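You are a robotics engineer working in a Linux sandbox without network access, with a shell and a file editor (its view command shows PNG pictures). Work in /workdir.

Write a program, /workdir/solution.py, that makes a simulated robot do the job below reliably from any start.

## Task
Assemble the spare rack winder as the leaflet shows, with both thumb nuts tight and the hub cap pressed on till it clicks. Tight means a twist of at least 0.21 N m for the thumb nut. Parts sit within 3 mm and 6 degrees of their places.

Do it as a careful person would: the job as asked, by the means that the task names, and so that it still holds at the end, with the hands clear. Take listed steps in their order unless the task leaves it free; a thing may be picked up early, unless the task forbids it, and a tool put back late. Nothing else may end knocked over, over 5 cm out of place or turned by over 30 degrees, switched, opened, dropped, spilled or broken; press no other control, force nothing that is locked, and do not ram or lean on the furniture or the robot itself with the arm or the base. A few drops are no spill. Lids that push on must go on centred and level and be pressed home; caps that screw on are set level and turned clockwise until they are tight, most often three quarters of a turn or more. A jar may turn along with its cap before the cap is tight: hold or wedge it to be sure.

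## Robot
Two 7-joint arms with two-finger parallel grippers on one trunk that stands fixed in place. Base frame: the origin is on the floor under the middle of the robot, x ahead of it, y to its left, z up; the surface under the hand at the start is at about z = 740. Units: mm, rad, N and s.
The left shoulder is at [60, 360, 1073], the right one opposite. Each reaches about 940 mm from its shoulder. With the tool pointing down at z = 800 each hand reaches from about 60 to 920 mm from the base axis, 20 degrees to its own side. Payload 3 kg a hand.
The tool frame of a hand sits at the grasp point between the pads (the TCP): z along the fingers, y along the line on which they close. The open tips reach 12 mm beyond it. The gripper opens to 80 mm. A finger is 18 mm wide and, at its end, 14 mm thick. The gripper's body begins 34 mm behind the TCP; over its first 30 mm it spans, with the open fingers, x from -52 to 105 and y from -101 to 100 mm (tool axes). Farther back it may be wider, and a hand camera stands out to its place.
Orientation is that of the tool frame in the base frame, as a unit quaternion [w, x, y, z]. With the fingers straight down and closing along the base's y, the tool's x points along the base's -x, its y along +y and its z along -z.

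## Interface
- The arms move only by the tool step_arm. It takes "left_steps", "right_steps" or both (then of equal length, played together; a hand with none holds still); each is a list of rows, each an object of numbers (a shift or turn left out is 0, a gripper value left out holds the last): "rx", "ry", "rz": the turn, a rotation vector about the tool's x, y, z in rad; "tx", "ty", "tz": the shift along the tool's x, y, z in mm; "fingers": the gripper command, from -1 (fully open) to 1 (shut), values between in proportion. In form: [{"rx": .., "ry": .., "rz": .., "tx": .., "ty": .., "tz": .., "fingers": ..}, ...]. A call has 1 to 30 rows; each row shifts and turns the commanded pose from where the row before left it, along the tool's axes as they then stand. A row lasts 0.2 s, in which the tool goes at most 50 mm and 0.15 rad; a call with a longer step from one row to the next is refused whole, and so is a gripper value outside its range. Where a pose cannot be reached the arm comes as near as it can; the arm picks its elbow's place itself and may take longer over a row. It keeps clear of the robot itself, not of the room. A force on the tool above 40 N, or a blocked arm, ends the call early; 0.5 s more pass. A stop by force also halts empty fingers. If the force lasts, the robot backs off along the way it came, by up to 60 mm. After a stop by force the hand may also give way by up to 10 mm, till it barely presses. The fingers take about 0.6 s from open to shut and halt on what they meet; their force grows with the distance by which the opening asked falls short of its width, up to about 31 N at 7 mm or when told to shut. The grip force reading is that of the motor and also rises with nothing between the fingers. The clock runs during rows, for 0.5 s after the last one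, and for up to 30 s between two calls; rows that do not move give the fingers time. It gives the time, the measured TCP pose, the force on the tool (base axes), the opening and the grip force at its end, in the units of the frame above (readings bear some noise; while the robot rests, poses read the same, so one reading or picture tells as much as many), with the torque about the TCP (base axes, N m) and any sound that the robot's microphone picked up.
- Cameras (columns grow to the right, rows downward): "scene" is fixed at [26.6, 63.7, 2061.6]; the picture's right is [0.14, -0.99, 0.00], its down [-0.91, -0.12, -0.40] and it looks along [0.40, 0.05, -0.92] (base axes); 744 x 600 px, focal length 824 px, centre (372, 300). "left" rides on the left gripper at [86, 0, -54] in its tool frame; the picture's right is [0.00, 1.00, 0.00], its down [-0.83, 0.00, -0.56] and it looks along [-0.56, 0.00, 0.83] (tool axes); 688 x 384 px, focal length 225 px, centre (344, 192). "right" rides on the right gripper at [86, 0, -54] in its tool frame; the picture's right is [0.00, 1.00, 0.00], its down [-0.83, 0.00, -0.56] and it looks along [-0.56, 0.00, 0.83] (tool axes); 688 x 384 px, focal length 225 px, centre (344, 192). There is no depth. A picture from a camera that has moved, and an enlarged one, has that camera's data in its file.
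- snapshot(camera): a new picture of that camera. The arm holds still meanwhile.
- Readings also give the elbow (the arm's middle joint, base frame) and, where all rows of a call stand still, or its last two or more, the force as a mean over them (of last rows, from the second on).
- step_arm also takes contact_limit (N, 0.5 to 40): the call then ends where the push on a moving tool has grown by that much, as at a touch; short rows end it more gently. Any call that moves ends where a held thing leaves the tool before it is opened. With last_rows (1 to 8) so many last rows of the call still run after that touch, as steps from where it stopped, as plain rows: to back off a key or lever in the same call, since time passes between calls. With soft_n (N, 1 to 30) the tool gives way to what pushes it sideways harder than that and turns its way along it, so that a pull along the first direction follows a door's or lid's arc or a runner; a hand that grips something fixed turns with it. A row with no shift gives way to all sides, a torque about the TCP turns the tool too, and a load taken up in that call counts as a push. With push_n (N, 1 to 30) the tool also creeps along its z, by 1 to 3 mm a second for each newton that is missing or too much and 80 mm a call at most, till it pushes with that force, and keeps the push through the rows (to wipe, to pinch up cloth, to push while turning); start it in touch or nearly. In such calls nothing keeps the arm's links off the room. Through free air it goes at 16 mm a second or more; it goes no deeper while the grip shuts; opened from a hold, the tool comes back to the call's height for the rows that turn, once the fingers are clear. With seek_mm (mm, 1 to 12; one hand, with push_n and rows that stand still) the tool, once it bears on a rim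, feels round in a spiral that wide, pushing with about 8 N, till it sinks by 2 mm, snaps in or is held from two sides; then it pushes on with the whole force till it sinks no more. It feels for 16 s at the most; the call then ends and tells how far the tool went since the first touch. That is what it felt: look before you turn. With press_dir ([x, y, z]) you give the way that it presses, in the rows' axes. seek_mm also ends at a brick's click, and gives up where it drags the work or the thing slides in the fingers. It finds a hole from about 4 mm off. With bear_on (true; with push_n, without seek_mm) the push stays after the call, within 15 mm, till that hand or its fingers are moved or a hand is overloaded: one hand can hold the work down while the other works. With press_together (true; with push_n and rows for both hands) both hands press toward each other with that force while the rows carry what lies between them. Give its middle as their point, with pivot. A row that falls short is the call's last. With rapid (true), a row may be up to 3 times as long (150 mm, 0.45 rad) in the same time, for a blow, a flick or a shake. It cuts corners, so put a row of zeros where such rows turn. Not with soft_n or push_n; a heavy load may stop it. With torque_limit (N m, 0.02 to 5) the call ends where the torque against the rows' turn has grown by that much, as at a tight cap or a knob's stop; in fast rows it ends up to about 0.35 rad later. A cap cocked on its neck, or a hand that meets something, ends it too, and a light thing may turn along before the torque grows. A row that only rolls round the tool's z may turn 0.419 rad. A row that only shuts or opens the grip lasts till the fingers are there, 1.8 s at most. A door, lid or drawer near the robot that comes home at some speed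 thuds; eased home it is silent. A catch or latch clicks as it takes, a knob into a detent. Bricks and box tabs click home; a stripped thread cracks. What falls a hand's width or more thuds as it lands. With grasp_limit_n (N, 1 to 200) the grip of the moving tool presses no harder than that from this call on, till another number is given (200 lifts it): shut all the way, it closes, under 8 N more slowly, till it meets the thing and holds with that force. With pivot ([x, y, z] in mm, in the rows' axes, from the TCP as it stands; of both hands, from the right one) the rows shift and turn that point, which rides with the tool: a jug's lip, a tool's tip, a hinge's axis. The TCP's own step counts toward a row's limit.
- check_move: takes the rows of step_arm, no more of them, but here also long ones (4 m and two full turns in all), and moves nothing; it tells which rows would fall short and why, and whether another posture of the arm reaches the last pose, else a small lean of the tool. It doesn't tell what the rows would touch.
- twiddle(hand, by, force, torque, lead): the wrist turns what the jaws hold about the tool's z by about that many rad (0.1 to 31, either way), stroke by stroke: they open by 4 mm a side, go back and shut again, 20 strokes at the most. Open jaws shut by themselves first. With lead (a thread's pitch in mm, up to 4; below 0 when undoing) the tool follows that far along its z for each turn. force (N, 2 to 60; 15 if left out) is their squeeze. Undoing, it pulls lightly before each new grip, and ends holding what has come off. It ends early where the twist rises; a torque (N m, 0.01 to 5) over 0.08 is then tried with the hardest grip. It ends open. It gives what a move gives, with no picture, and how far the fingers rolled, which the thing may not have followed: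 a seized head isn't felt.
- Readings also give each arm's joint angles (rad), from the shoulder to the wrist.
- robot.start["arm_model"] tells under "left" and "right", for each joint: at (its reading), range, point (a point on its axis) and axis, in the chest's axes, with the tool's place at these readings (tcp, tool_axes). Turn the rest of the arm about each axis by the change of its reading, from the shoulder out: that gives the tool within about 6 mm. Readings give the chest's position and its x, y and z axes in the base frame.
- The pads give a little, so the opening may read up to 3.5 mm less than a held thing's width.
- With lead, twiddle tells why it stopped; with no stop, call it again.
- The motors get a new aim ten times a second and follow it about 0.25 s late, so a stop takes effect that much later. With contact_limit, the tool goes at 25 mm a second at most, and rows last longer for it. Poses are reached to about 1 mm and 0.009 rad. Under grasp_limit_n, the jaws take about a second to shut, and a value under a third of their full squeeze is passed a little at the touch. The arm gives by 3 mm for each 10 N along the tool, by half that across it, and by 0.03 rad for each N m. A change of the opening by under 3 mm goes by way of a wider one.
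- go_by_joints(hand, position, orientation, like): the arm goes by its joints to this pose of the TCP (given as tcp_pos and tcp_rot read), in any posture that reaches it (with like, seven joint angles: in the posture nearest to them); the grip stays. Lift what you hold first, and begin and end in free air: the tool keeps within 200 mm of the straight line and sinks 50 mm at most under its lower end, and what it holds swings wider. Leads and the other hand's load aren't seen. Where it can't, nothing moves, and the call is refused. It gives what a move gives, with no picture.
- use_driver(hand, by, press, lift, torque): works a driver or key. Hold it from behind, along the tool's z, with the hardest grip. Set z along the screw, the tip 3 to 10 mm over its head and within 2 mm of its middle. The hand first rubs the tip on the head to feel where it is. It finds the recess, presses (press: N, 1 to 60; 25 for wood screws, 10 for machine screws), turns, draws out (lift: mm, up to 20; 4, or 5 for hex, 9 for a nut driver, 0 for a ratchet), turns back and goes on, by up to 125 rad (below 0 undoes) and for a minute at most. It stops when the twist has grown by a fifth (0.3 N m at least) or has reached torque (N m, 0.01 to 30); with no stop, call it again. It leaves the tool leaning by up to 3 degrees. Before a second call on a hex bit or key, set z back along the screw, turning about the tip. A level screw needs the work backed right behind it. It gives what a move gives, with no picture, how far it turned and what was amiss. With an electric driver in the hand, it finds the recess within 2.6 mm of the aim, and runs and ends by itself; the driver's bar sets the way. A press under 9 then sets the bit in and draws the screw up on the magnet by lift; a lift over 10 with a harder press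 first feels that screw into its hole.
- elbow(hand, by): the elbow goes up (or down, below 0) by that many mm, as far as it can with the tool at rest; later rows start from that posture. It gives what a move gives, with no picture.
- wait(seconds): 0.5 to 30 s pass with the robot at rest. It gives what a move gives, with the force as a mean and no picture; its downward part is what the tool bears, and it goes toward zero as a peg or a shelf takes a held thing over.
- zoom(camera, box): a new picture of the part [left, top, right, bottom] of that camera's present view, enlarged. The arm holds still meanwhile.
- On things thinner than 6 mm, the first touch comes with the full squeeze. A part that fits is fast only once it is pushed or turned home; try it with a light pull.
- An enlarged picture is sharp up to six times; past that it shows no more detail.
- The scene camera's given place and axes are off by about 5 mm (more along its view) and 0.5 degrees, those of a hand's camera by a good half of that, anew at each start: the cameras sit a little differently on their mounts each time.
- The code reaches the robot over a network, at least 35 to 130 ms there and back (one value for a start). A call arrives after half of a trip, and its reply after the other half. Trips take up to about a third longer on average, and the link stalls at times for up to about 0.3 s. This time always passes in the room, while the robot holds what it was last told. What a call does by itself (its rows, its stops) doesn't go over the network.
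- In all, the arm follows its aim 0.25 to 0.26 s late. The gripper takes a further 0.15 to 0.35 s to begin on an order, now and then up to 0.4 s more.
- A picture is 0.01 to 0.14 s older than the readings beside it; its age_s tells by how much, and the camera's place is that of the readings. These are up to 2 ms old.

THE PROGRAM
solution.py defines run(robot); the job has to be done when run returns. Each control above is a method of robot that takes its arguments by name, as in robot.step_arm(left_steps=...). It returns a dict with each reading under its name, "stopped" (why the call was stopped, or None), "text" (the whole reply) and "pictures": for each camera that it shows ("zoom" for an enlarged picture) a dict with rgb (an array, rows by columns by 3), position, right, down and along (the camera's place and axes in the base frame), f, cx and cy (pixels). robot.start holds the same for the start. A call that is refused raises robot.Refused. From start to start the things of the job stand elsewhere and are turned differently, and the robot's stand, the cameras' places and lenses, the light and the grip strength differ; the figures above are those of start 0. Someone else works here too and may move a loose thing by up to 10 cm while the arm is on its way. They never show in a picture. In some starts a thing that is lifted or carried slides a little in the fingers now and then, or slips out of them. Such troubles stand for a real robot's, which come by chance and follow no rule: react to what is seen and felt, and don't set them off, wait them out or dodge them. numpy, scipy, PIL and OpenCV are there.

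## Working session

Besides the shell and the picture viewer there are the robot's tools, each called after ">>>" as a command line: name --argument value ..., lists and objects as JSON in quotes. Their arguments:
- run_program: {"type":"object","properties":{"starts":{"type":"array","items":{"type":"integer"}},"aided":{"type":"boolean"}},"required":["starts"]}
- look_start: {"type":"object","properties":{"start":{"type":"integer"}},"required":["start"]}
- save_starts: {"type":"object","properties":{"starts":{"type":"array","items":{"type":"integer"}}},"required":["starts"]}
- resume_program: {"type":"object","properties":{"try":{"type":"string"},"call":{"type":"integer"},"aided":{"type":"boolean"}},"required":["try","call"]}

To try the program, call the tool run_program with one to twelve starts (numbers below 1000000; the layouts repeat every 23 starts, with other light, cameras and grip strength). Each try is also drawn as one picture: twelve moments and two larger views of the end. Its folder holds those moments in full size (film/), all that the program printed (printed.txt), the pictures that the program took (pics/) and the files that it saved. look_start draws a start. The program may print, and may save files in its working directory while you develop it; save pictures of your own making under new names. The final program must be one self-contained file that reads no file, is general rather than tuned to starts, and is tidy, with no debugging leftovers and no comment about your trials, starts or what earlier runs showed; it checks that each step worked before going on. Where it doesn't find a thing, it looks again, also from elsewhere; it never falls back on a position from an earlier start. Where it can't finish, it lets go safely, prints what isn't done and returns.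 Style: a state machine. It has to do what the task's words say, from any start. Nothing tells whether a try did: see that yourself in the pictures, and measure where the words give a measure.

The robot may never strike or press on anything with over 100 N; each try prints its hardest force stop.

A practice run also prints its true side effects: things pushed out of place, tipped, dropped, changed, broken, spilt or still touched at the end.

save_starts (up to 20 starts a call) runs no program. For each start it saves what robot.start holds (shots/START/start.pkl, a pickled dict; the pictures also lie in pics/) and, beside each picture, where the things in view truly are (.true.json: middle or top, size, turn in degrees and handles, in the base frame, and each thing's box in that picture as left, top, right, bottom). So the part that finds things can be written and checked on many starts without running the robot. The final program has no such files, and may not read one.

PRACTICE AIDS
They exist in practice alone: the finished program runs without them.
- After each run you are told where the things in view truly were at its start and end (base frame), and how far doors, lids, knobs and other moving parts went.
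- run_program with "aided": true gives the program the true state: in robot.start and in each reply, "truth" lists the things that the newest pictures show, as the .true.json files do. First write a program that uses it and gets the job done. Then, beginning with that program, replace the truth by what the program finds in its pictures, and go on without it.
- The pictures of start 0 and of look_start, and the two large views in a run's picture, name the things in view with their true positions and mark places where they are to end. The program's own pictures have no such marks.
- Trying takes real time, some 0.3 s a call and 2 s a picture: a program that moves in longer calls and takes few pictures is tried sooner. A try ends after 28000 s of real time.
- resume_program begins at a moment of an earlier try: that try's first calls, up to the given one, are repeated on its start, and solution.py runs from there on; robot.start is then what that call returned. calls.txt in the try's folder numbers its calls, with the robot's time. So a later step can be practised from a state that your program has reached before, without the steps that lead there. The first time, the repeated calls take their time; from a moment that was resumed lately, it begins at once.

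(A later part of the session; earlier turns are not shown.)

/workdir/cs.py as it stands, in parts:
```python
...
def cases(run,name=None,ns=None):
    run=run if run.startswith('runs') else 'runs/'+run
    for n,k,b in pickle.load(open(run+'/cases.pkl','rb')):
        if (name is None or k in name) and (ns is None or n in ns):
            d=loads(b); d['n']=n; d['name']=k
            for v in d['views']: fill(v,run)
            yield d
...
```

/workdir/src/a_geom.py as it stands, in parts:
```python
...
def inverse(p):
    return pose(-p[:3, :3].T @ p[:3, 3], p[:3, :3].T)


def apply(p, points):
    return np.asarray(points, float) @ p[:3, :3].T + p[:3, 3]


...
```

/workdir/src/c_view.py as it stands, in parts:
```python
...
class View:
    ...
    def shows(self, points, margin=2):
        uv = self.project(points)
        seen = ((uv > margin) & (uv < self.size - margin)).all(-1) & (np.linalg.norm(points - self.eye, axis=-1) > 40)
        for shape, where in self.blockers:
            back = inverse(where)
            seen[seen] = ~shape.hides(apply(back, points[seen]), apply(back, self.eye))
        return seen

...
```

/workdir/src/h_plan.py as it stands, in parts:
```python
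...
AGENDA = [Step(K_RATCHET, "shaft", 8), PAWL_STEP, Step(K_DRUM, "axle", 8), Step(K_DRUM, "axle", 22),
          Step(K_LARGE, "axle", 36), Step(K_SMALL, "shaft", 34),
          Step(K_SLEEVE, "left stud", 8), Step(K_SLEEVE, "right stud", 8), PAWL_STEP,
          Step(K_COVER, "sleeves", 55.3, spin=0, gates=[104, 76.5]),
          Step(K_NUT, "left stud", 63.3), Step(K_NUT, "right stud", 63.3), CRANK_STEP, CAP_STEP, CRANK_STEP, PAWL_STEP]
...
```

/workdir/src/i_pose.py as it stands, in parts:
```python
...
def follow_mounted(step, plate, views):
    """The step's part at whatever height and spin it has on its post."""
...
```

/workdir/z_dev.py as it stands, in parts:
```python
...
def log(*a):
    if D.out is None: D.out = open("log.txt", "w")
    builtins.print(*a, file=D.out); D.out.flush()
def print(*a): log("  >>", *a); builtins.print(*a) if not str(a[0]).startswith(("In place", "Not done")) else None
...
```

```bash
cd /workdir && cat src/d_find.py src/e_kinds.py; cat z_dev.py 2>/dev/null || cat src/z_dev.py; cat mk.py ed.py lg.sh
```

```text
# --------------------------------------------------------------------------
# Maps of the bench, made from several views
# --------------------------------------------------------------------------

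CELL = 2.0
MAP_CORNER, MAP_SIZE = np.array([250.0, -700.0]), (400, 700)
BOARD_TOP = TABLE + 9


def cells(points):
    """Row and column of the map cells under the points."""
    index = ((points[..., :2] - MAP_CORNER) / CELL).astype(int)
    return np.clip(index[..., 0], 0, MAP_SIZE[0] - 1), np.clip(index[..., 1], 0, MAP_SIZE[1] - 1)


def cell_middles(rows, columns):
    return MAP_CORNER + CELL * (np.stack([rows, columns], -1) + 0.5)


def out_of_reach():
    middles = cell_middles(*np.indices(MAP_SIZE))
    return np.hypot(middles[..., 0] - 60, np.abs(middles[..., 1]) - 360) > 915


def disc(radius):
    reach = int(radius / CELL + 0.5)
    return cv2.getStructuringElement(cv2.MORPH_ELLIPSE, (2 * reach + 1, 2 * reach + 1))


def level_to_picture(view, z):
    """The homography from map (column, row) at a height to a view's pixel indices."""
    x0, y0 = MAP_CORNER + CELL / 2
    level = np.array([[0, CELL, x0], [CELL, 0, y0], [0, 0, z], [0, 0, 1]])
    lens = np.array([[view.f, 0, view.middle[0] - 0.5], [0, view.f, view.middle[1] - 0.5], [0, 0, 1]])
    return lens @ inverse(view.pose)[:3] @ level


def on_level(view, label, z):
    """A view's labels as they fall on the map at a height."""
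    return cv2.warpPerspective(label, level_to_picture(view, z), MAP_SIZE[::-1], borderValue=UNSEEN,
                               flags=cv2.INTER_NEAREST | cv2.WARP_INVERSE_MAP)


class Scan:
    """What views show of the bench. Space is free where one sees the bare bench through it."""

    def __init__(self, views):
        self.views = views
        boards = self.find_boards()
        self.floor = np.where(cv2.dilate(boards, disc(6)) > 0, BOARD_TOP, TABLE).astype(np.float32)
        rims = cv2.morphologyEx(boards, cv2.MORPH_GRADIENT, disc(10)) > 0
        self.labels = [self.label(view, np.where(rims, EDGE, boards).astype(np.uint8)) for view in views]
        self.heights, self.bare = self.carve()
        covered = np.uint8(~self.bare)
        size = int(84 / CELL) | 1
        wide = cv2.morphologyEx(np.pad(covered, size, constant_values=1), cv2.MORPH_OPEN, np.ones((size, size)))
        wide = wide[size:-size, size:-size]
        self.furniture = (cv2.dilate(wide, disc(8)) & cv2.dilate(covered, disc(2))) > 0
        self.fringe = cv2.dilate(wide, disc(16)) > 0
        self.slices = np.array([self.slice(TABLE + z) for z in (7, 13, 19)])

    @staticmethod
    def label(view, surface):
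        """The view's materials. Those of the bench count only in wide patches where the surface has them."""
        label = view.materials().copy()
        due = cv2.warpPerspective(surface, level_to_picture(view, BOARD_TOP), tuple(view.size), flags=cv2.INTER_NEAREST)
        bare = np.uint8((label <= GREEN) & ((label == due) | (due == EDGE)))
        _, patch, stats, _ = cv2.connectedComponentsWithStats(cv2.erode(bare, np.ones((5, 5))))
        wide = np.uint8((patch > 0) & (stats[patch, cv2.CC_STAT_AREA] > 500))
        label[(label <= GREEN) & (cv2.dilate(wide, np.ones((3, 3))) == 0)] = EDGE
        return label

    def slice(self, z):
        return np.array([on_level(view, label, z) for view, label in zip(self.views, self.labels)])

    def find_boards(self):
        """A map of the bench's material: wood, or that of a parts board."""
        votes = np.array([on_level(view, view.materials(), BOARD_TOP) for view in self.views])
        boards = np.zeros(MAP_SIZE, np.uint8)
        for material in (BEIGE, GREEN):
            mask = np.uint8((votes == material).sum(0) > 0.6 * (votes != UNSEEN).sum(0))
            outlines = cv2.findContours(cv2.morphologyEx(mask, cv2.MORPH_OPEN, disc(5)),
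                                        cv2.RETR_EXTERNAL, cv2.CHAIN_APPROX_SIMPLE)[0]
            outline = max(outlines, key=cv2.contourArea, default=None)
            if outline is not None and cv2.contourArea(outline) * CELL ** 2 > 120 ** 2:
                cv2.fillConvexPoly(boards, np.int32(cv2.boxPoints(cv2.minAreaRect(outline)).round()), material)
        return boards

    def carve(self):
        """The height of each cell, and whether it is bare. What is too tall to see over is taken to lean back."""
        heights = np.full(MAP_SIZE, np.nan, np.float32)
        for z in TABLE + np.r_[4:64:6, 64:240:12]:
            labels = self.slice(z)
            free = (labels <= GREEN).any(0) & (z > self.floor)
            heights[free & np.isnan(heights)] = z
        heights[np.isnan(heights)] = z
        bare = heights < self.floor + 6
        rows = np.arange(MAP_SIZE[0])[:, None]
        front = np.maximum.accumulate(np.where(bare, rows, -1), 0)
        leaning = np.minimum(heights, TABLE + 15 + 1.5 * CELL * (rows - front))
        heights = np.where(bare | (front < 0), self.floor, np.where(heights > TABLE + 70, leaning, heights))
        return cv2.medianBlur(heights.astype(np.float32), 3), bare

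    def share(self, materials):
        """Per cell, the share of the views that see one of the materials just above the bench."""
        hits = np.isin(self.slices, materials).sum(1)
        seen = (self.slices != UNSEEN).sum(1)
        return np.where(seen >= 2, hits / np.maximum(seen, 1), 0).max(0).astype(np.float32)


def footprint(shape, where, margin=0):
    mask = np.zeros(MAP_SIZE, np.uint8)
    for solid in shape.solids:
        cv2.fillConvexPoly(mask, cv2.convexHull(np.int32(np.column_stack(cells(apply(where, solid.corners))[::-1]))), 1)
    return cv2.dilate(mask, disc(margin)) > 0
# --------------------------------------------------------------------------
# Recognition
# --------------------------------------------------------------------------

def resting(tilts, sides=(0,), step=30):
    """Rotations of a part that leans by the tilts toward some sides of its own, at all headings."""
    return [turn(EZ, yaw) @ turn(EY, tilt) @ turn(EZ, -side)
            for tilt in tilts for side in sides for yaw in np.arange(0, 360, step)]


class Kind:
    """A sort of part: its shape and colours, and groups of ways it may lie, likeliest first.

    A toothed part also has a plain shape, for pictures too coarse to show its teeth.
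    """

    def __init__(self, name, shape, colours, rests=None, reversible=False, teeth=0, plain=None, span=10):
        self.name, self.shape, self.colours = name, shape, colours
        self.round, self.reversible = rests is None, reversible
        self.teeth, self.plain, self.span = teeth, plain or shape, span
        overturned = [] if reversible else resting((120, 150)) + [turn(EY, 180)]
        self.rests = rests or [[np.eye(4)], resting((25, 55, 90)) + overturned]


METAL = (GREY, DARK)
K_PLATE = Kind("wall plate", PLATE, (STEEL, DARK), [resting([0], step=6)], span=30)
K_COVER = Kind("cover plate", COVER, METAL, [resting([0], step=6)], span=30)
K_CRANK = Kind("crank handle", CRANK, METAL, [resting([90], (90, -90), 10), resting([0], step=10)], span=45)
K_LARGE = Kind("large gear", LARGE_GEAR, (GOLD,), teeth=44,
               plain=Shape([rod(34.3, 0, 8), rod(12, 8, 18)], bore(4.3, 18)))
K_DRUM = Kind("wire drum", DRUM, METAL, reversible=True)
K_RATCHET = Kind("ratchet wheel", RATCHET, METAL, teeth=12, plain=Shape([rod(14.7, 0, 10), rod(7.9, 10, 26)], bore(4.4, 26)))
K_SLEEVE = Kind("spacer sleeve", SLEEVE, METAL, reversible=True)
K_SMALL = Kind("small gear", SMALL_GEAR, (GOLD,), reversible=True, teeth=14, plain=Shape([rod(12.2, 0, 20)], bore(4.4, 20)))
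K_NUT = Kind("thumb nut", NUT, (GOLD,))
K_PAWL = Kind("pawl", PAWL, (RED,), [resting([0], step=20), resting([90], (80, -80, 180), 20) + resting([180, 150], step=20)])
K_CAP = Kind("hub cap", CAP, (BLUE, OTHER))
SEARCH_ORDER = [K_PLATE, K_COVER, K_LARGE, K_DRUM, K_PAWL, K_CAP, K_NUT, K_SMALL, K_RATCHET, K_SLEEVE, K_CRANK]


def colour_match(kind, where, views):
    """The share of the kind's colours inside its silhouette, less that in a band round it."""
    counts = np.zeros((2, 2))
    for view in views:
        label, mask = view.materials(), view.silhouette([(kind.plain, where)])
        x, y, w, h = cv2.boundingRect(mask)
        band = int(np.clip(4 * view.scale(where[:3, 3]), 4, 24))
        crop = np.s_[max(y - band, 0):y + h + band, max(x - band, 0):x + w + band]
        label, mask = label[crop], mask[crop]
        near, far = (cv2.dilate(mask, np.ones((2 * r + 1,) * 2)) for r in (band // 3, band))
        for row, part in zip(counts, (mask > 0, far > near)):
            row += np.isin(label[part], kind.colours).sum(), (label[part] != UNSEEN).sum()
    inside, around = counts[:, 0] / (counts[:, 1] + 20)
    return inside - around


class Thing:
    """A part at a pose. Its likeness is about 0.4 by chance and above 1 for a clear sighting."""

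    def __init__(self, kind, where, likeness=0.0, examined=False):
        self.kind, self.where, self.likeness, self.examined = kind, where, likeness, examined

    @property
    def centre(self):
        return apply(self.where, self.kind.shape.centre)

    @property
    def corners(self):
        return apply(self.where, self.kind.shape.corners)

    @property
    def body(self):
        return self.kind.plain, self.where


def judge(kind, where, views):
    return Thing(kind, where, agreement(kind.plain, where, views) + 0.5 * colour_match(kind, where, views))


def likeliest(things):
    return max(things, key=lambda thing: thing.likeness)


def search(kind, rotations, spot, views, span, count):
    """The few poses of the kind near a spot on the bench that best match the edges there."""
    step = 2.5 if span < 20 else 5
    across = np.arange(-span, span + 1, step)
    shifts = lattice(across, across, np.arange(TABLE, BOARD_TOP + 10, 1.8 * step) - spot[2])
    found = []
    for rotation in rotations:
        centre, lowest = apply(rotation, kind.shape.centre), apply(rotation, kind.shape.corners)[:, 2].min()
        start = shift(*(spot[:2] - centre[:2]), spot[2] - lowest) @ rotation
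        found.append(best_shift(kind.plain, start, views, shifts, 0.55 * step))
    return best_of(found, count)


def spots(kind, scan, taken):
    """Places where the kind's colours gather, densest first."""
    share = scan.share(kind.colours) ** 2 * ~taken * np.where(scan.fringe, 0.6, 1)
    size = np.ptp(kind.shape.corners, axis=0)
    blur = (0.2 * size[0] if size[0] > 150 else 0.3 * size[1]) / CELL
    density = cv2.GaussianBlur(share, (0, 0), blur)
    rows, columns = np.nonzero((density == ndimage.maximum_filter(density, int(3 * blur) | 1)) & (density > 0.15))
    found = []
    for k in np.argsort(-density[rows, columns]):
        spot = np.append(cell_middles(rows[k], columns[k]), scan.floor[rows[k], columns[k]])
        if all(np.linalg.norm(spot - other) > 1.3 * kind.span for other in found):
            found.append(spot)
    return found[:16]


def nearest_views(views, point, count):
    seeing = [view for view in views if view.shows(point + lattice((-12, 12), (-12, 12), [10]), 6).sum() >= 3]
    return sorted(seeing, key=lambda view: np.linalg.norm(view.eye - point))[:count]


def sightings(kind, rotations, scan, taken):
    """The best match of the kind at each of its spots."""
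    for spot in spots(kind, scan, taken):
        views = nearest_views(scan.views, spot, 4)
        if len(views) >= 2:
            starts = search(kind, rotations, spot, views[:3], kind.span, 2 if kind.round else 4)
            yield likeliest(judge(kind, fit(kind.plain, w, views, (5, 4, 3, 2, 2, 1.5)), views) for w in starts)


def recognise(wanted, scan, taken):
    """Finds the wanted kinds (a list with repeats) outside the taken cells."""
    wanted, found, doubtful = list(wanted), [], []

    def accept(thing):
        nonlocal taken
        if thing.kind in wanted and not taken[cells(thing.centre)]:
            wanted.remove(thing.kind)
            found.append(thing)
            taken = taken | footprint(*thing.body, 5)

    for group in (0, 1):
        for kind in [kind for kind in SEARCH_ORDER if kind in wanted]:
            for thing in sightings(kind, kind.rests[group], scan, taken) if group < len(kind.rests) else ():
                accept(thing) if thing.likeness > {K_NUT: 1.1, K_CRANK: 0.7}.get(kind, 0.85) else doubtful.append(thing)
                if kind not in wanted:
                    break
    for thing in sorted(doubtful, key=lambda thing: -thing.likeness):
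        if thing.likeness > 0.6:
            accept(thing)
    return found


def sharpen(kind, where, views, **limits):
    """Fits a nearly right pose closely, with the teeth in step where there are any."""
    if kind.teeth:
        spins = np.linspace(0, 360 / kind.teeth, 8, endpoint=False)
        where = max((where @ turn(EZ, a) for a in spins), key=lambda w: agreement(kind.shape, w, views, 2))
    return fit(kind.shape, where, views, (1.2, 1, 0.7, 0.5, 0.4), **limits)


def appraise(kind, where, views):
    """The thing with its likeness by the exact shape, for enlarged views."""
    return Thing(kind, where, agreement(kind.shape, where, views, 1.5) + 0.5 * colour_match(kind, where, views))


def evidence(kind, where, views):
    """Likeness with a bonus for a pose that accounts for more edges."""
    length = sum(trace(kind.shape, where, view)[3].sum() for view in views)
    return appraise(kind, where, views).likeness + 0.3 * np.log(length + 1)


def refine(kind, starts, views):
    """The best close fit from the starts, tried again from round it lest it has caught on a shadow."""
    def best(poses):
        return max((sharpen(kind, where, views) for where in poses), key=lambda where: evidence(kind, where, views))

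    where = best(starts)
    nudges = np.vstack([np.eye(6)[2:5], -np.eye(6)[2:5]]) * [0, 0, 3.5, 0.09, 0.09, 0]
    pivot = apply(where, kind.shape.centre)
    where = best([where] + [fit(kind.plain, moved(where, nudge, pivot), views, (2, 2, 1.5)) for nudge in nudges])
    return appraise(kind, where, views)


def examine(kind, guess, floor, views):
    """The likeliest pose of the kind where close views show something like the guess."""
    spot = np.append(guess.centre[:2], floor)
    starts = [guess.where] if guess.kind is kind else []
    for rotations in kind.rests:
        starts += search(kind, rotations, spot, views, 7.5, min(5, len(rotations)))
    things = [judge(kind, fit(kind.plain, where, views, (4, 3, 3, 2, 2, 1.2)), views) for where in starts]
    things.sort(key=lambda thing: -thing.likeness)
    return refine(kind, [thing.where for thing in things[:5]], views)


# ===== development harness (not part of the final program) =====
import io, os, pickle, time, traceback, zlib, base64, builtins
np.set_printoptions(precision=1, suppress=True, linewidth=200)
class D: calls = 0; pics = 0; job = None; cases = []; n = 0; out = None; t0 = time.time()
def log(*a):
    if D.out is None: D.out = open("log.txt", "w")
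    builtins.print(*a, file=D.out); D.out.flush()
def print(*a): log("  >>", *a); builtins.print(*a) if not str(a[0]).startswith(("In place", "Not done")) else None
def show(W): return "%s t%s y%.1f" % (W[:3, 3], np.degrees(W[:2, 2]) if W[2, 2] > 0.95 else "%.0f" % tilt_of(W[:3, 2]), heading(W[:3, 0]))
def hand(a, T): return "%s tilt%.0f tw%.0f st%.0f" % (T[:3, 3].round(), tilt_of(-T[:3, 2]), a.twist(T), a.stretch(T))
def named():
    g = {k: v for k, v in globals().items() if isinstance(v, (Kind, Shape))}
    g.update({"step%d" % i: s for i, s in enumerate(AGENDA)}); g.update({k + ".plain": v.plain for k, v in list(g.items()) if isinstance(v, Kind) and v.plain is not v.shape})
    g.update({"hold.%s.%d" % (k.name, i): h for k, hs in HOLDS.items() for i, h in enumerate(hs)})
    g.update({"state." + s.name: s for s in State}); g.update({"cls." + c.__name__: c for c in (Job, Arm, Bench, Thing, Camera, View, Grasp, Placing, Hold, Trouble, Stuck, Errand)})
    return g
class P(pickle.Pickler):
    def persistent_id(self, o):
        if isinstance(o, Link): return "link"
        return self.ids.get(id(o))
    def reducer_override(self, o):
        if isinstance(o, View): return object.__new__, (View,), {k: ({} if k == "cache" else v) for k, v in o.__dict__.items() if k != "rgb"}
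        return NotImplemented
def dumps(o):
    f = io.BytesIO(); p = P(f, 2); p.ids = {id(v): k for k, v in named().items()}; p.dump(o); return zlib.compress(f.getvalue())
def loads(b, link=None):
    u = pickle.Unpickler(io.BytesIO(zlib.decompress(b))); g = named(); g["link"] = link; u.persistent_load = g.__getitem__; return u.load()
def case(name, **d): D.cases.append((D.n, name, dumps(d)))
def wrap_(owner, name, after):
    old = owner[name] if isinstance(owner, dict) else getattr(owner, name)
    def new(*a, **k):
        t = time.process_time(); r = old(*a, **k); after(r, time.process_time() - t, *a, **k); return r
    owner.__setitem__(name, new) if isinstance(owner, dict) else setattr(owner, name, new)
def install():
    G = globals()
    def called(r, t, link, control, **k):
        D.calls += 1
        D.pics = D.calls
        if control == "step_arm" and D.state is State.TIGHTEN: D.tz.append("%.2f" % D.job.arm.read("wrist_torque")[2])
        if control == "check_move" and "every row is in reach" not in r: log("    check_move:", r["text"][:260].replace("\n", " | "))
        if r.get("stopped"): log("    stop:", str(r["stopped"])[:110], D.job.arm.tool[:3, 3], D.job.arm.read("force"))
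        for l in r.get("text", "").split("\n"):
            if l.startswith("heard") or "seek" in l or "felt" in l or "short" in l and control != "check_move": log("    ~", l[:200])
    wrap_(Link, "call", called)
    wrap_(View, "__init__", lambda r, t, v, *a: setattr(v, "n", D.pics))
    def f(r, t, where, views, span=5): log("    plate p%d" % views[0].n, "moved", (r[0] - where)[:2, 3], "yaw %.2f" % heading(r[0][:3, 0]), "m%.2f" % r[1]); case("plate", where=where, views=views, result=r)
    wrap_(G, "follow_plate", f)
    def f(r, t, thing, view): log("    loose p%d" % view.n, (r.where - thing.where)[:2, 3], "L%.2f" % r.likeness); case("loose", thing=thing, views=[view], result=r)
    wrap_(G, "follow_loose", f)
    def f(r, t, kind, grasp, views):
        view = views[0]
        if len(views) > 1: log("    scene p%d agreement %.2f" % (views[1].n, agreement(kind.shape, r.where, views[1:], 1.5)))
        h = inverse(view.tool) @ r.where
        log("    held p%d" % view.n, "d", (h - grasp.held)[:3, 3], "r", np.degrees(to_rotvec(h @ inverse(grasp.held))), "L%.2f op%.1f %.1fs" % (r.likeness, grasp.arm.opening, t)); case("held", kind=kind, grasp=grasp, views=views, result=r)
    wrap_(G, "follow_held", f)
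    def f(r, t, step, plate, views): log("    mounted p%d" % views[-1].n, show(inverse(plate) @ r.where), "L%.2f %.1fs" % (r.likeness, t)); case("mounted", step=step, plate=plate, views=views, result=r)
    wrap_(G, "follow_mounted", f)
    def f(r, t, kind, guess, floor, views): log("    examine p%d" % views[-1].n, kind.name, show(r.where), "off %.1f L%.2f %.1fs" % (np.linalg.norm(r.centre - guess.centre), r.likeness, t)); case("examine", kind=kind, guess=guess, floor=floor, views=views, result=r)
    wrap_(G, "examine", f)
    def f(r, t, wanted, scan, taken):
        miss = list(wanted); [miss.remove(x.kind) for x in r]
        log("    found %.0fs" % t, ", ".join("%s %s t%.0f %.2f" % (x.kind.name.split()[-1], x.centre[:2].round().astype(int), tilt_of(x.where[:3, 2]), x.likeness) for x in r), "MISSING", [k.name for k in miss]); case("survey", wanted=wanted, views=scan.views, taken=taken, result=r)
    wrap_(G, "recognise", f)
    def f(r, t, shape, where, views, reaches): log("    calib", show(r), ["%.2f" % agreement(PLATE, r, [v]) for v in views], [a.camera.mount[:3, 3] for a in D.job.arms])
    wrap_(G, "calibrate", f)
    old_settle = Arm.settle
    def settle(arm, goal):
        c = D.calls; old_settle(arm, goal); log("    settle %d" % (D.calls - c), (goal - arm.tool)[:3, 3], "%.1f" % turn_between(goal, arm.tool))
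    Arm.settle = settle
    old = Job.perform
    def perform(job, state):
        D.job = job; D.n += 1
        if state in (State.CHOOSE, State.INSPECT, State.PLAN, State.GRASP, State.CARRY, State.CHECK, State.SURVEY, State.SCREW, State.ALIGN):
            open("ck%03d_%d.bin" % (D.n, D.calls), "wb").write(dumps((job, state)))
        log("%d %s [%s] call %d t=%.0f real %.0f" % (D.n, state.name, job.agenda[0] if job.agenda else "", D.calls, job.link.now["clock"], time.time() - D.t0))
        if time.time() - D.t0 > D.cap: print("CUT by dev cap"); return State.DONE
        if D.hook: state = D.hook(job, state) or state
        D.state = state; D.tz = []
        nxt = old(job, state); a = job.arm
        if D.tz: log("    Tz", *D.tz)
        if state is State.PLAN and nxt is State.GRASP: g = job.grip; log("    grasp", a.name, "c%.0f lean%d op%.0f h%d" % (g.cost, g.lean, g.opening, HOLDS[job.thing.kind].index(g.hold)), hand(a, g.tool))
        if state is State.CARRY and nxt in (State.ALIGN, State.SET_DOWN): p = job.placing; log("    placing c%.0f" % p.cost, hand(a, p.tool), "part", show(p.tool @ job.grip.held))
        if state is State.INSERT: log("    at", show(inverse(job.bench.plate) @ a.tool @ job.grip.held), "F", a.read("force"))
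        if state in (State.TIGHTEN, State.PRESS): log("    F", a.read("force"), "Tz %.2f" % a.read("wrist_torque")[2], "fastened", job.step in job.fastened)
        return nxt
    Job.perform = perform
D.hook = None; D.cap = 4200
def run(robot):
    install()
    try:
        if RESUME:
            link = Link(robot); D.n, D.calls, blob = RESUME[robot.start["clock"]]; job, state = loads(base64.b64decode(blob), link); job.run(state)
        else:
            Job(robot).run()
    except Exception:
        log(traceback.format_exc()); builtins.print(traceback.format_exc()[-900:])
    finally:
        pickle.dump(D.cases, open("cases.pkl", "wb"))
        builtins.print("end: left", len(D.job.agenda), "states", D.n, "calls", D.calls, "real %.0f" % (time.time() - D.t0), "cpu %.0f" % time.process_time())
"""python mk.py final | dev [hook.py] [checkpoint files...]"""
import sys,glob,base64,re,os
parts=[open(f).read().rstrip('\n') for f in sorted(glob.glob('/workdir/src/*.py'))]
s='\n\n\n'.join(parts)+'\n'
if sys.argv[1]=='dev':
    s+=open('/workdir/z_dev.py').read()
    ck=[a for a in sys.argv[2:] if a.endswith('.bin')]
    for a in sys.argv[2:]:
        if a.endswith('.py'): s+=open(a).read()
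    if ck:
        s+='class _R(dict):\n    def __missing__(self,k): return self[min(self,key=lambda t:abs(t-k))]\nRESUME=_R()\n'
        for c in ck:
            n=int(re.search(r'ck(\d+)_',c).group(1)); L=[l for l in open(os.path.dirname(c)+'/log.txt') if l.startswith('%d '%n)][0]
            s+='RESUME[%s]=%r\n'%(re.search(r't=(\d+)',L).group(1),(n-1,int(re.search(r'call (\d+)',L).group(1)),base64.b64encode(open(c,'rb').read()).decode())); print(L)
    else: s+='RESUME=None\n'
open('/workdir/solution.py','w').write(s); compile(s,'solution.py','exec')
def sub(f,a,b):
    f='/workdir/'+f if '/' in f or f.startswith('z_') else [x for x in __import__('glob').glob('/workdir/src/%s_*.py'%f)][0]
    s=open(f).read(); assert s.count(a)>=1,(f,a); open(f,'w').write(s.replace(a,b))
def func(f,start,new):
    """replace the def/class that begins with `start`"""
    import re,glob
    f=glob.glob('/workdir/src/%s_*.py'%f)[0]; s=open(f).read(); i=s.index(start); ind=len(start)-len(start.lstrip(' '))
    m=re.compile(r'\n+(?= {0,%d}[^ \n])'%ind).search(s,s.index('\n',i)); j=m.start() if m else len(s.rstrip('\n'))
    open(f,'w').write(s[:i]+new.strip('\n')+s[j:])
#!/bin/bash
# lg.sh run from to
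awk -v a=$2 -v b=${3:-9999} '/^[0-9]/{n=$1} n>=a&&n<=b' runs/$1/log.txt | grep -v "settle\|ADVANCE\|CHOOSE\|In place\|RELEASE" | sed 's/ call.*t=/ t=/; s/ real.*//; s/stopped in row \([0-9]*\) ([a-z]* hand): \(.\{20\}\).*\(\[.*\[\)/r\1 \2 \3/; s/  */ /g; s/ [0-9.]*s$//' | cut -c1-${W:-170}
```

```bash
cd /workdir && cat cs.py && grep -h "mounted p" runs/020_*/log.txt | wc -l && ls runs | tail -15 && cat > m1.py <<'EOF'
# likeness of follow_mounted: present vs absent
import sys
from cs import *
for run in sys.argv[1:]:
    cs_=list(cases(run,['mounted']))
    last={}
    out=[]
    for n,name,c in cs_:
        step=c['step']
        if len(c['views'])!=1 or c['views'][0].rgb is None: continue
        i=AGENDA.index(step)
        if (n,i) in last: continue
        last[(n,i)]=1
        out.append('%d:%.2f'%(i,c['result'].likeness))
    print(run,' '.join(out))
EOF
export OMP_NUM_THREADS=1; python m1.py $(ls runs | grep ^020_) 2>&1 | tail -20
```

```text
"""load the vision cases of a dev run"""
from dev import *
import os,re
_src=open('/workdir/z_dev.py').read()
_keep=dict(print=print)
exec(_src[:_src.index('def case(')].replace('def print(*a)','def _p(*a)').replace('class D:','class DD:'))
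np.set_printoptions(precision=2,suppress=True,linewidth=200)
def fill(v,run):
    v.file=picfile(run,v.n); v.rgb=np.array(Image.open(v.file).convert('RGB')); assert tuple(v.size)==v.rgb.shape[1::-1]; return v
_PM={}
def picfile(run,n):
    run=run if run.startswith('runs') else 'runs/'+run
    if run not in _PM:
        c=[int(l.split()[0]) for l in open(run+'/calls.txt') if l.split()[-1] in('snapshot','zoom')]
        f=sorted(glob.glob(run+'/pics/*.png'),key=lambda f:int(os.path.basename(f).split('_')[0]))
        _PM[run]=dict(zip(c[::-1],f[::-1]))
    return _PM[run][n]
def cases(run,name=None,ns=None):
    run=run if run.startswith('runs') else 'runs/'+run
    for n,k,b in pickle.load(open(run+'/cases.pkl','rb')):
        if (name is None or k in name) and (ns is None or n in ns):
            d=loads(b); d['n']=n; d['name']=k
            for v in d['views']: fill(v,run)
            yield d
def ck(run,n):
    run=run if run.startswith('runs') else 'runs/'+run
    return loads(open(glob.glob('%s/ck%03d_*.bin'%(run,n))[0],'rb').read())
227
018_start5
018_start6
019_start1
020_start1
020_start11
020_start12
020_start14
020_start19
020_start2
020_start21
020_start22
020_start4
020_start6
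020_start7
020_start9
Traceback (most recent call last):
  File "/workdir/m1.py", line 8, in <module>
    for n,name,c in cs_:
        ^^^^^^^^
ValueError: too many values to unpack (expected 3)
```

```bash
cd /workdir && cat > m1.py <<'EOF'
# likeness of follow_mounted: present vs absent (next step's part in the same views)
import sys
from cs import *
pos={};neg={}
for run in sys.argv[1:]:
    seen=set()
    st={int(l.split()[0]):l.split()[1] for l in open('runs/'+run+'/log.txt') if l[0].isdigit()}
    for c in cases(run,['mounted']):
        step=c['step']
        if st.get(c['n'])!='CHECK' or len(c['views'])!=1: continue
        i=AGENDA.index(step)
        pos.setdefault(i,[]).append(c['result'].likeness)
        if i in seen: continue
        seen.add(i)
        nxt={2:3,3:4,4:5,0:5,12:13,9:10,10:11,1:7,9:11,11:12}.get(i)
        if nxt is None: continue
        s=AGENDA[nxt]; v=c['views'][0]
        w=c['plate']@s.place
        if v.shows(apply(w,s.kind.shape.sample)).mean()<0.5: continue
        v.blockers=v.blockers+[(step.kind.plain,c['result'].where)]
        r=follow_mounted(s,c['plate'],[v])
        neg.setdefault(nxt,[]).append((round(r.likeness,2),round((inverse(c['plate'])@r.where)[2,3]-s.seat,1)))
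for i in sorted(pos): print(i,AGENDA[i],np.sort(pos[i]))
for i in sorted(neg): print('absent',i,AGENDA[i],neg[i])
EOF
export OMP_NUM_THREADS=1; time python m1.py $(ls runs | grep ^020_) 2>&1 | sed 's/np.float64//g' | tail -40
```

```text
0 ratchet wheel on the shaft [0.38 0.4  0.45 0.49 0.51 0.51 0.51 0.51 0.51 0.52 0.52 0.53]
1 pawl on the pin [0.74 0.75 0.75 0.76 0.76 0.77 0.77 0.79 0.79 0.8  0.81 1.06 1.09 1.09 1.1  1.13 1.16 1.17 1.21 1.21 1.27]
2 wire drum on the axle [0.53 0.59 0.6  0.6  0.62 0.63 0.63 0.64 0.66 0.67]
3 wire drum on the axle [0.58 0.59 0.6  0.6  0.61 0.62 0.64 0.67 0.67 0.69]
4 large gear on the axle [0.42 0.44 0.46 0.47 0.47 0.6  0.84 0.87 0.9 ]
5 small gear on the shaft [0.47 0.5  0.53 0.53 0.54 0.56 0.59 0.89 0.91]
6 spacer sleeve on the left stud [0.45 0.54 0.56 0.62 0.66 0.7 ]
7 spacer sleeve on the right stud [0.64 0.69 0.7  0.71 0.72 0.99]
9 cover plate on the sleeves [0.7  0.73 0.75 1.15 1.17]
10 thumb nut on the left stud [0.64 0.67 0.68 0.68 1.06 1.12 1.13 1.14 1.16 1.16]
11 thumb nut on the right stud [0.64 1.08 1.09 1.09 1.09 1.1  1.12 1.13 1.17 1.17]
12 crank handle on the shaft [0.52 0.62 0.64 0.65 0.73 0.88 0.89 0.89 0.93 0.98 1.05 1.07]
13 hub cap on the shaft [0.76 0.81 0.81 1.31]
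absent 3 wire drum on the axle [((0.26), (-1.0)), ((0.27), (-1.0)), ((0.22), (-1.0)), ((0.24), (-1.0)), ((0.23), (-1.0)), ((0.27), (-1.0)), ((0.26), (-1.0)), ((0.2), (-1.0)), ((0.23), (-1.0)), ((0.26), (-1.0))]
absent 4 large gear on the axle [((-0.01), (-0.1)), ((-0.01), (-0.2)), ((0.01), (1.4)), ((-0.01), (-0.2)), ((0.01), (0.4)), ((0.0), (0.3)), ((-0.02), (0.0)), ((0.0), (-0.2)), ((0.01), (-0.2)), ((-0.01), (0.3))]
absent 5 small gear on the shaft [((0.06), (4.6)), ((0.07), (-1.0)), ((0.06), (6.7)), ((0.07), (-0.7)), ((0.07), (5.5)), ((0.05), (-0.9)), ((0.12), (8.2)), ((0.07), (5.2)), ((0.14), (11.7)), ((0.04), (0.4)), ((0.05), (-0.2)), ((0.06), (5.0)), ((0.15), (21.0)), ((0.06), (4.9)), ((0.06), (-1.0)), ((0.06), (6.1)), ((0.1), (3.4)), ((0.03), (7.0)), ((0.06), (4.4)), ((0.06), (4.8)), ((0.05), (-1.0))]
absent 7 spacer sleeve on the right stud [((0.04), (8.9)), ((0.0), (18.2)), ((0.04), (62.1)), ((-0.05), (-0.6)), ((0.04), (9.8)), ((0.05), (9.9)), ((0.05), (9.7)), ((-0.05), (-0.2)), ((0.0), (53.0))]
absent 11 thumb nut on the right stud [((0.11), (-1.0)), ((0.11), (-1.0)), ((-0.02), (13.9)), ((0.04), (-0.2)), ((0.0), (3.0))]
absent 12 crank handle on the shaft [((0.08), (19.9)), ((0.1), (39.2))]
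absent 13 hub cap on the shaft [((0.07), (0.4)), ((0.06), (0.0)), ((0.1), (0.8)), ((0.11), (2.9)), ((0.1), (0.8))]
real	0m33.565s
user	0m32.322s
sys	0m0.980s
```

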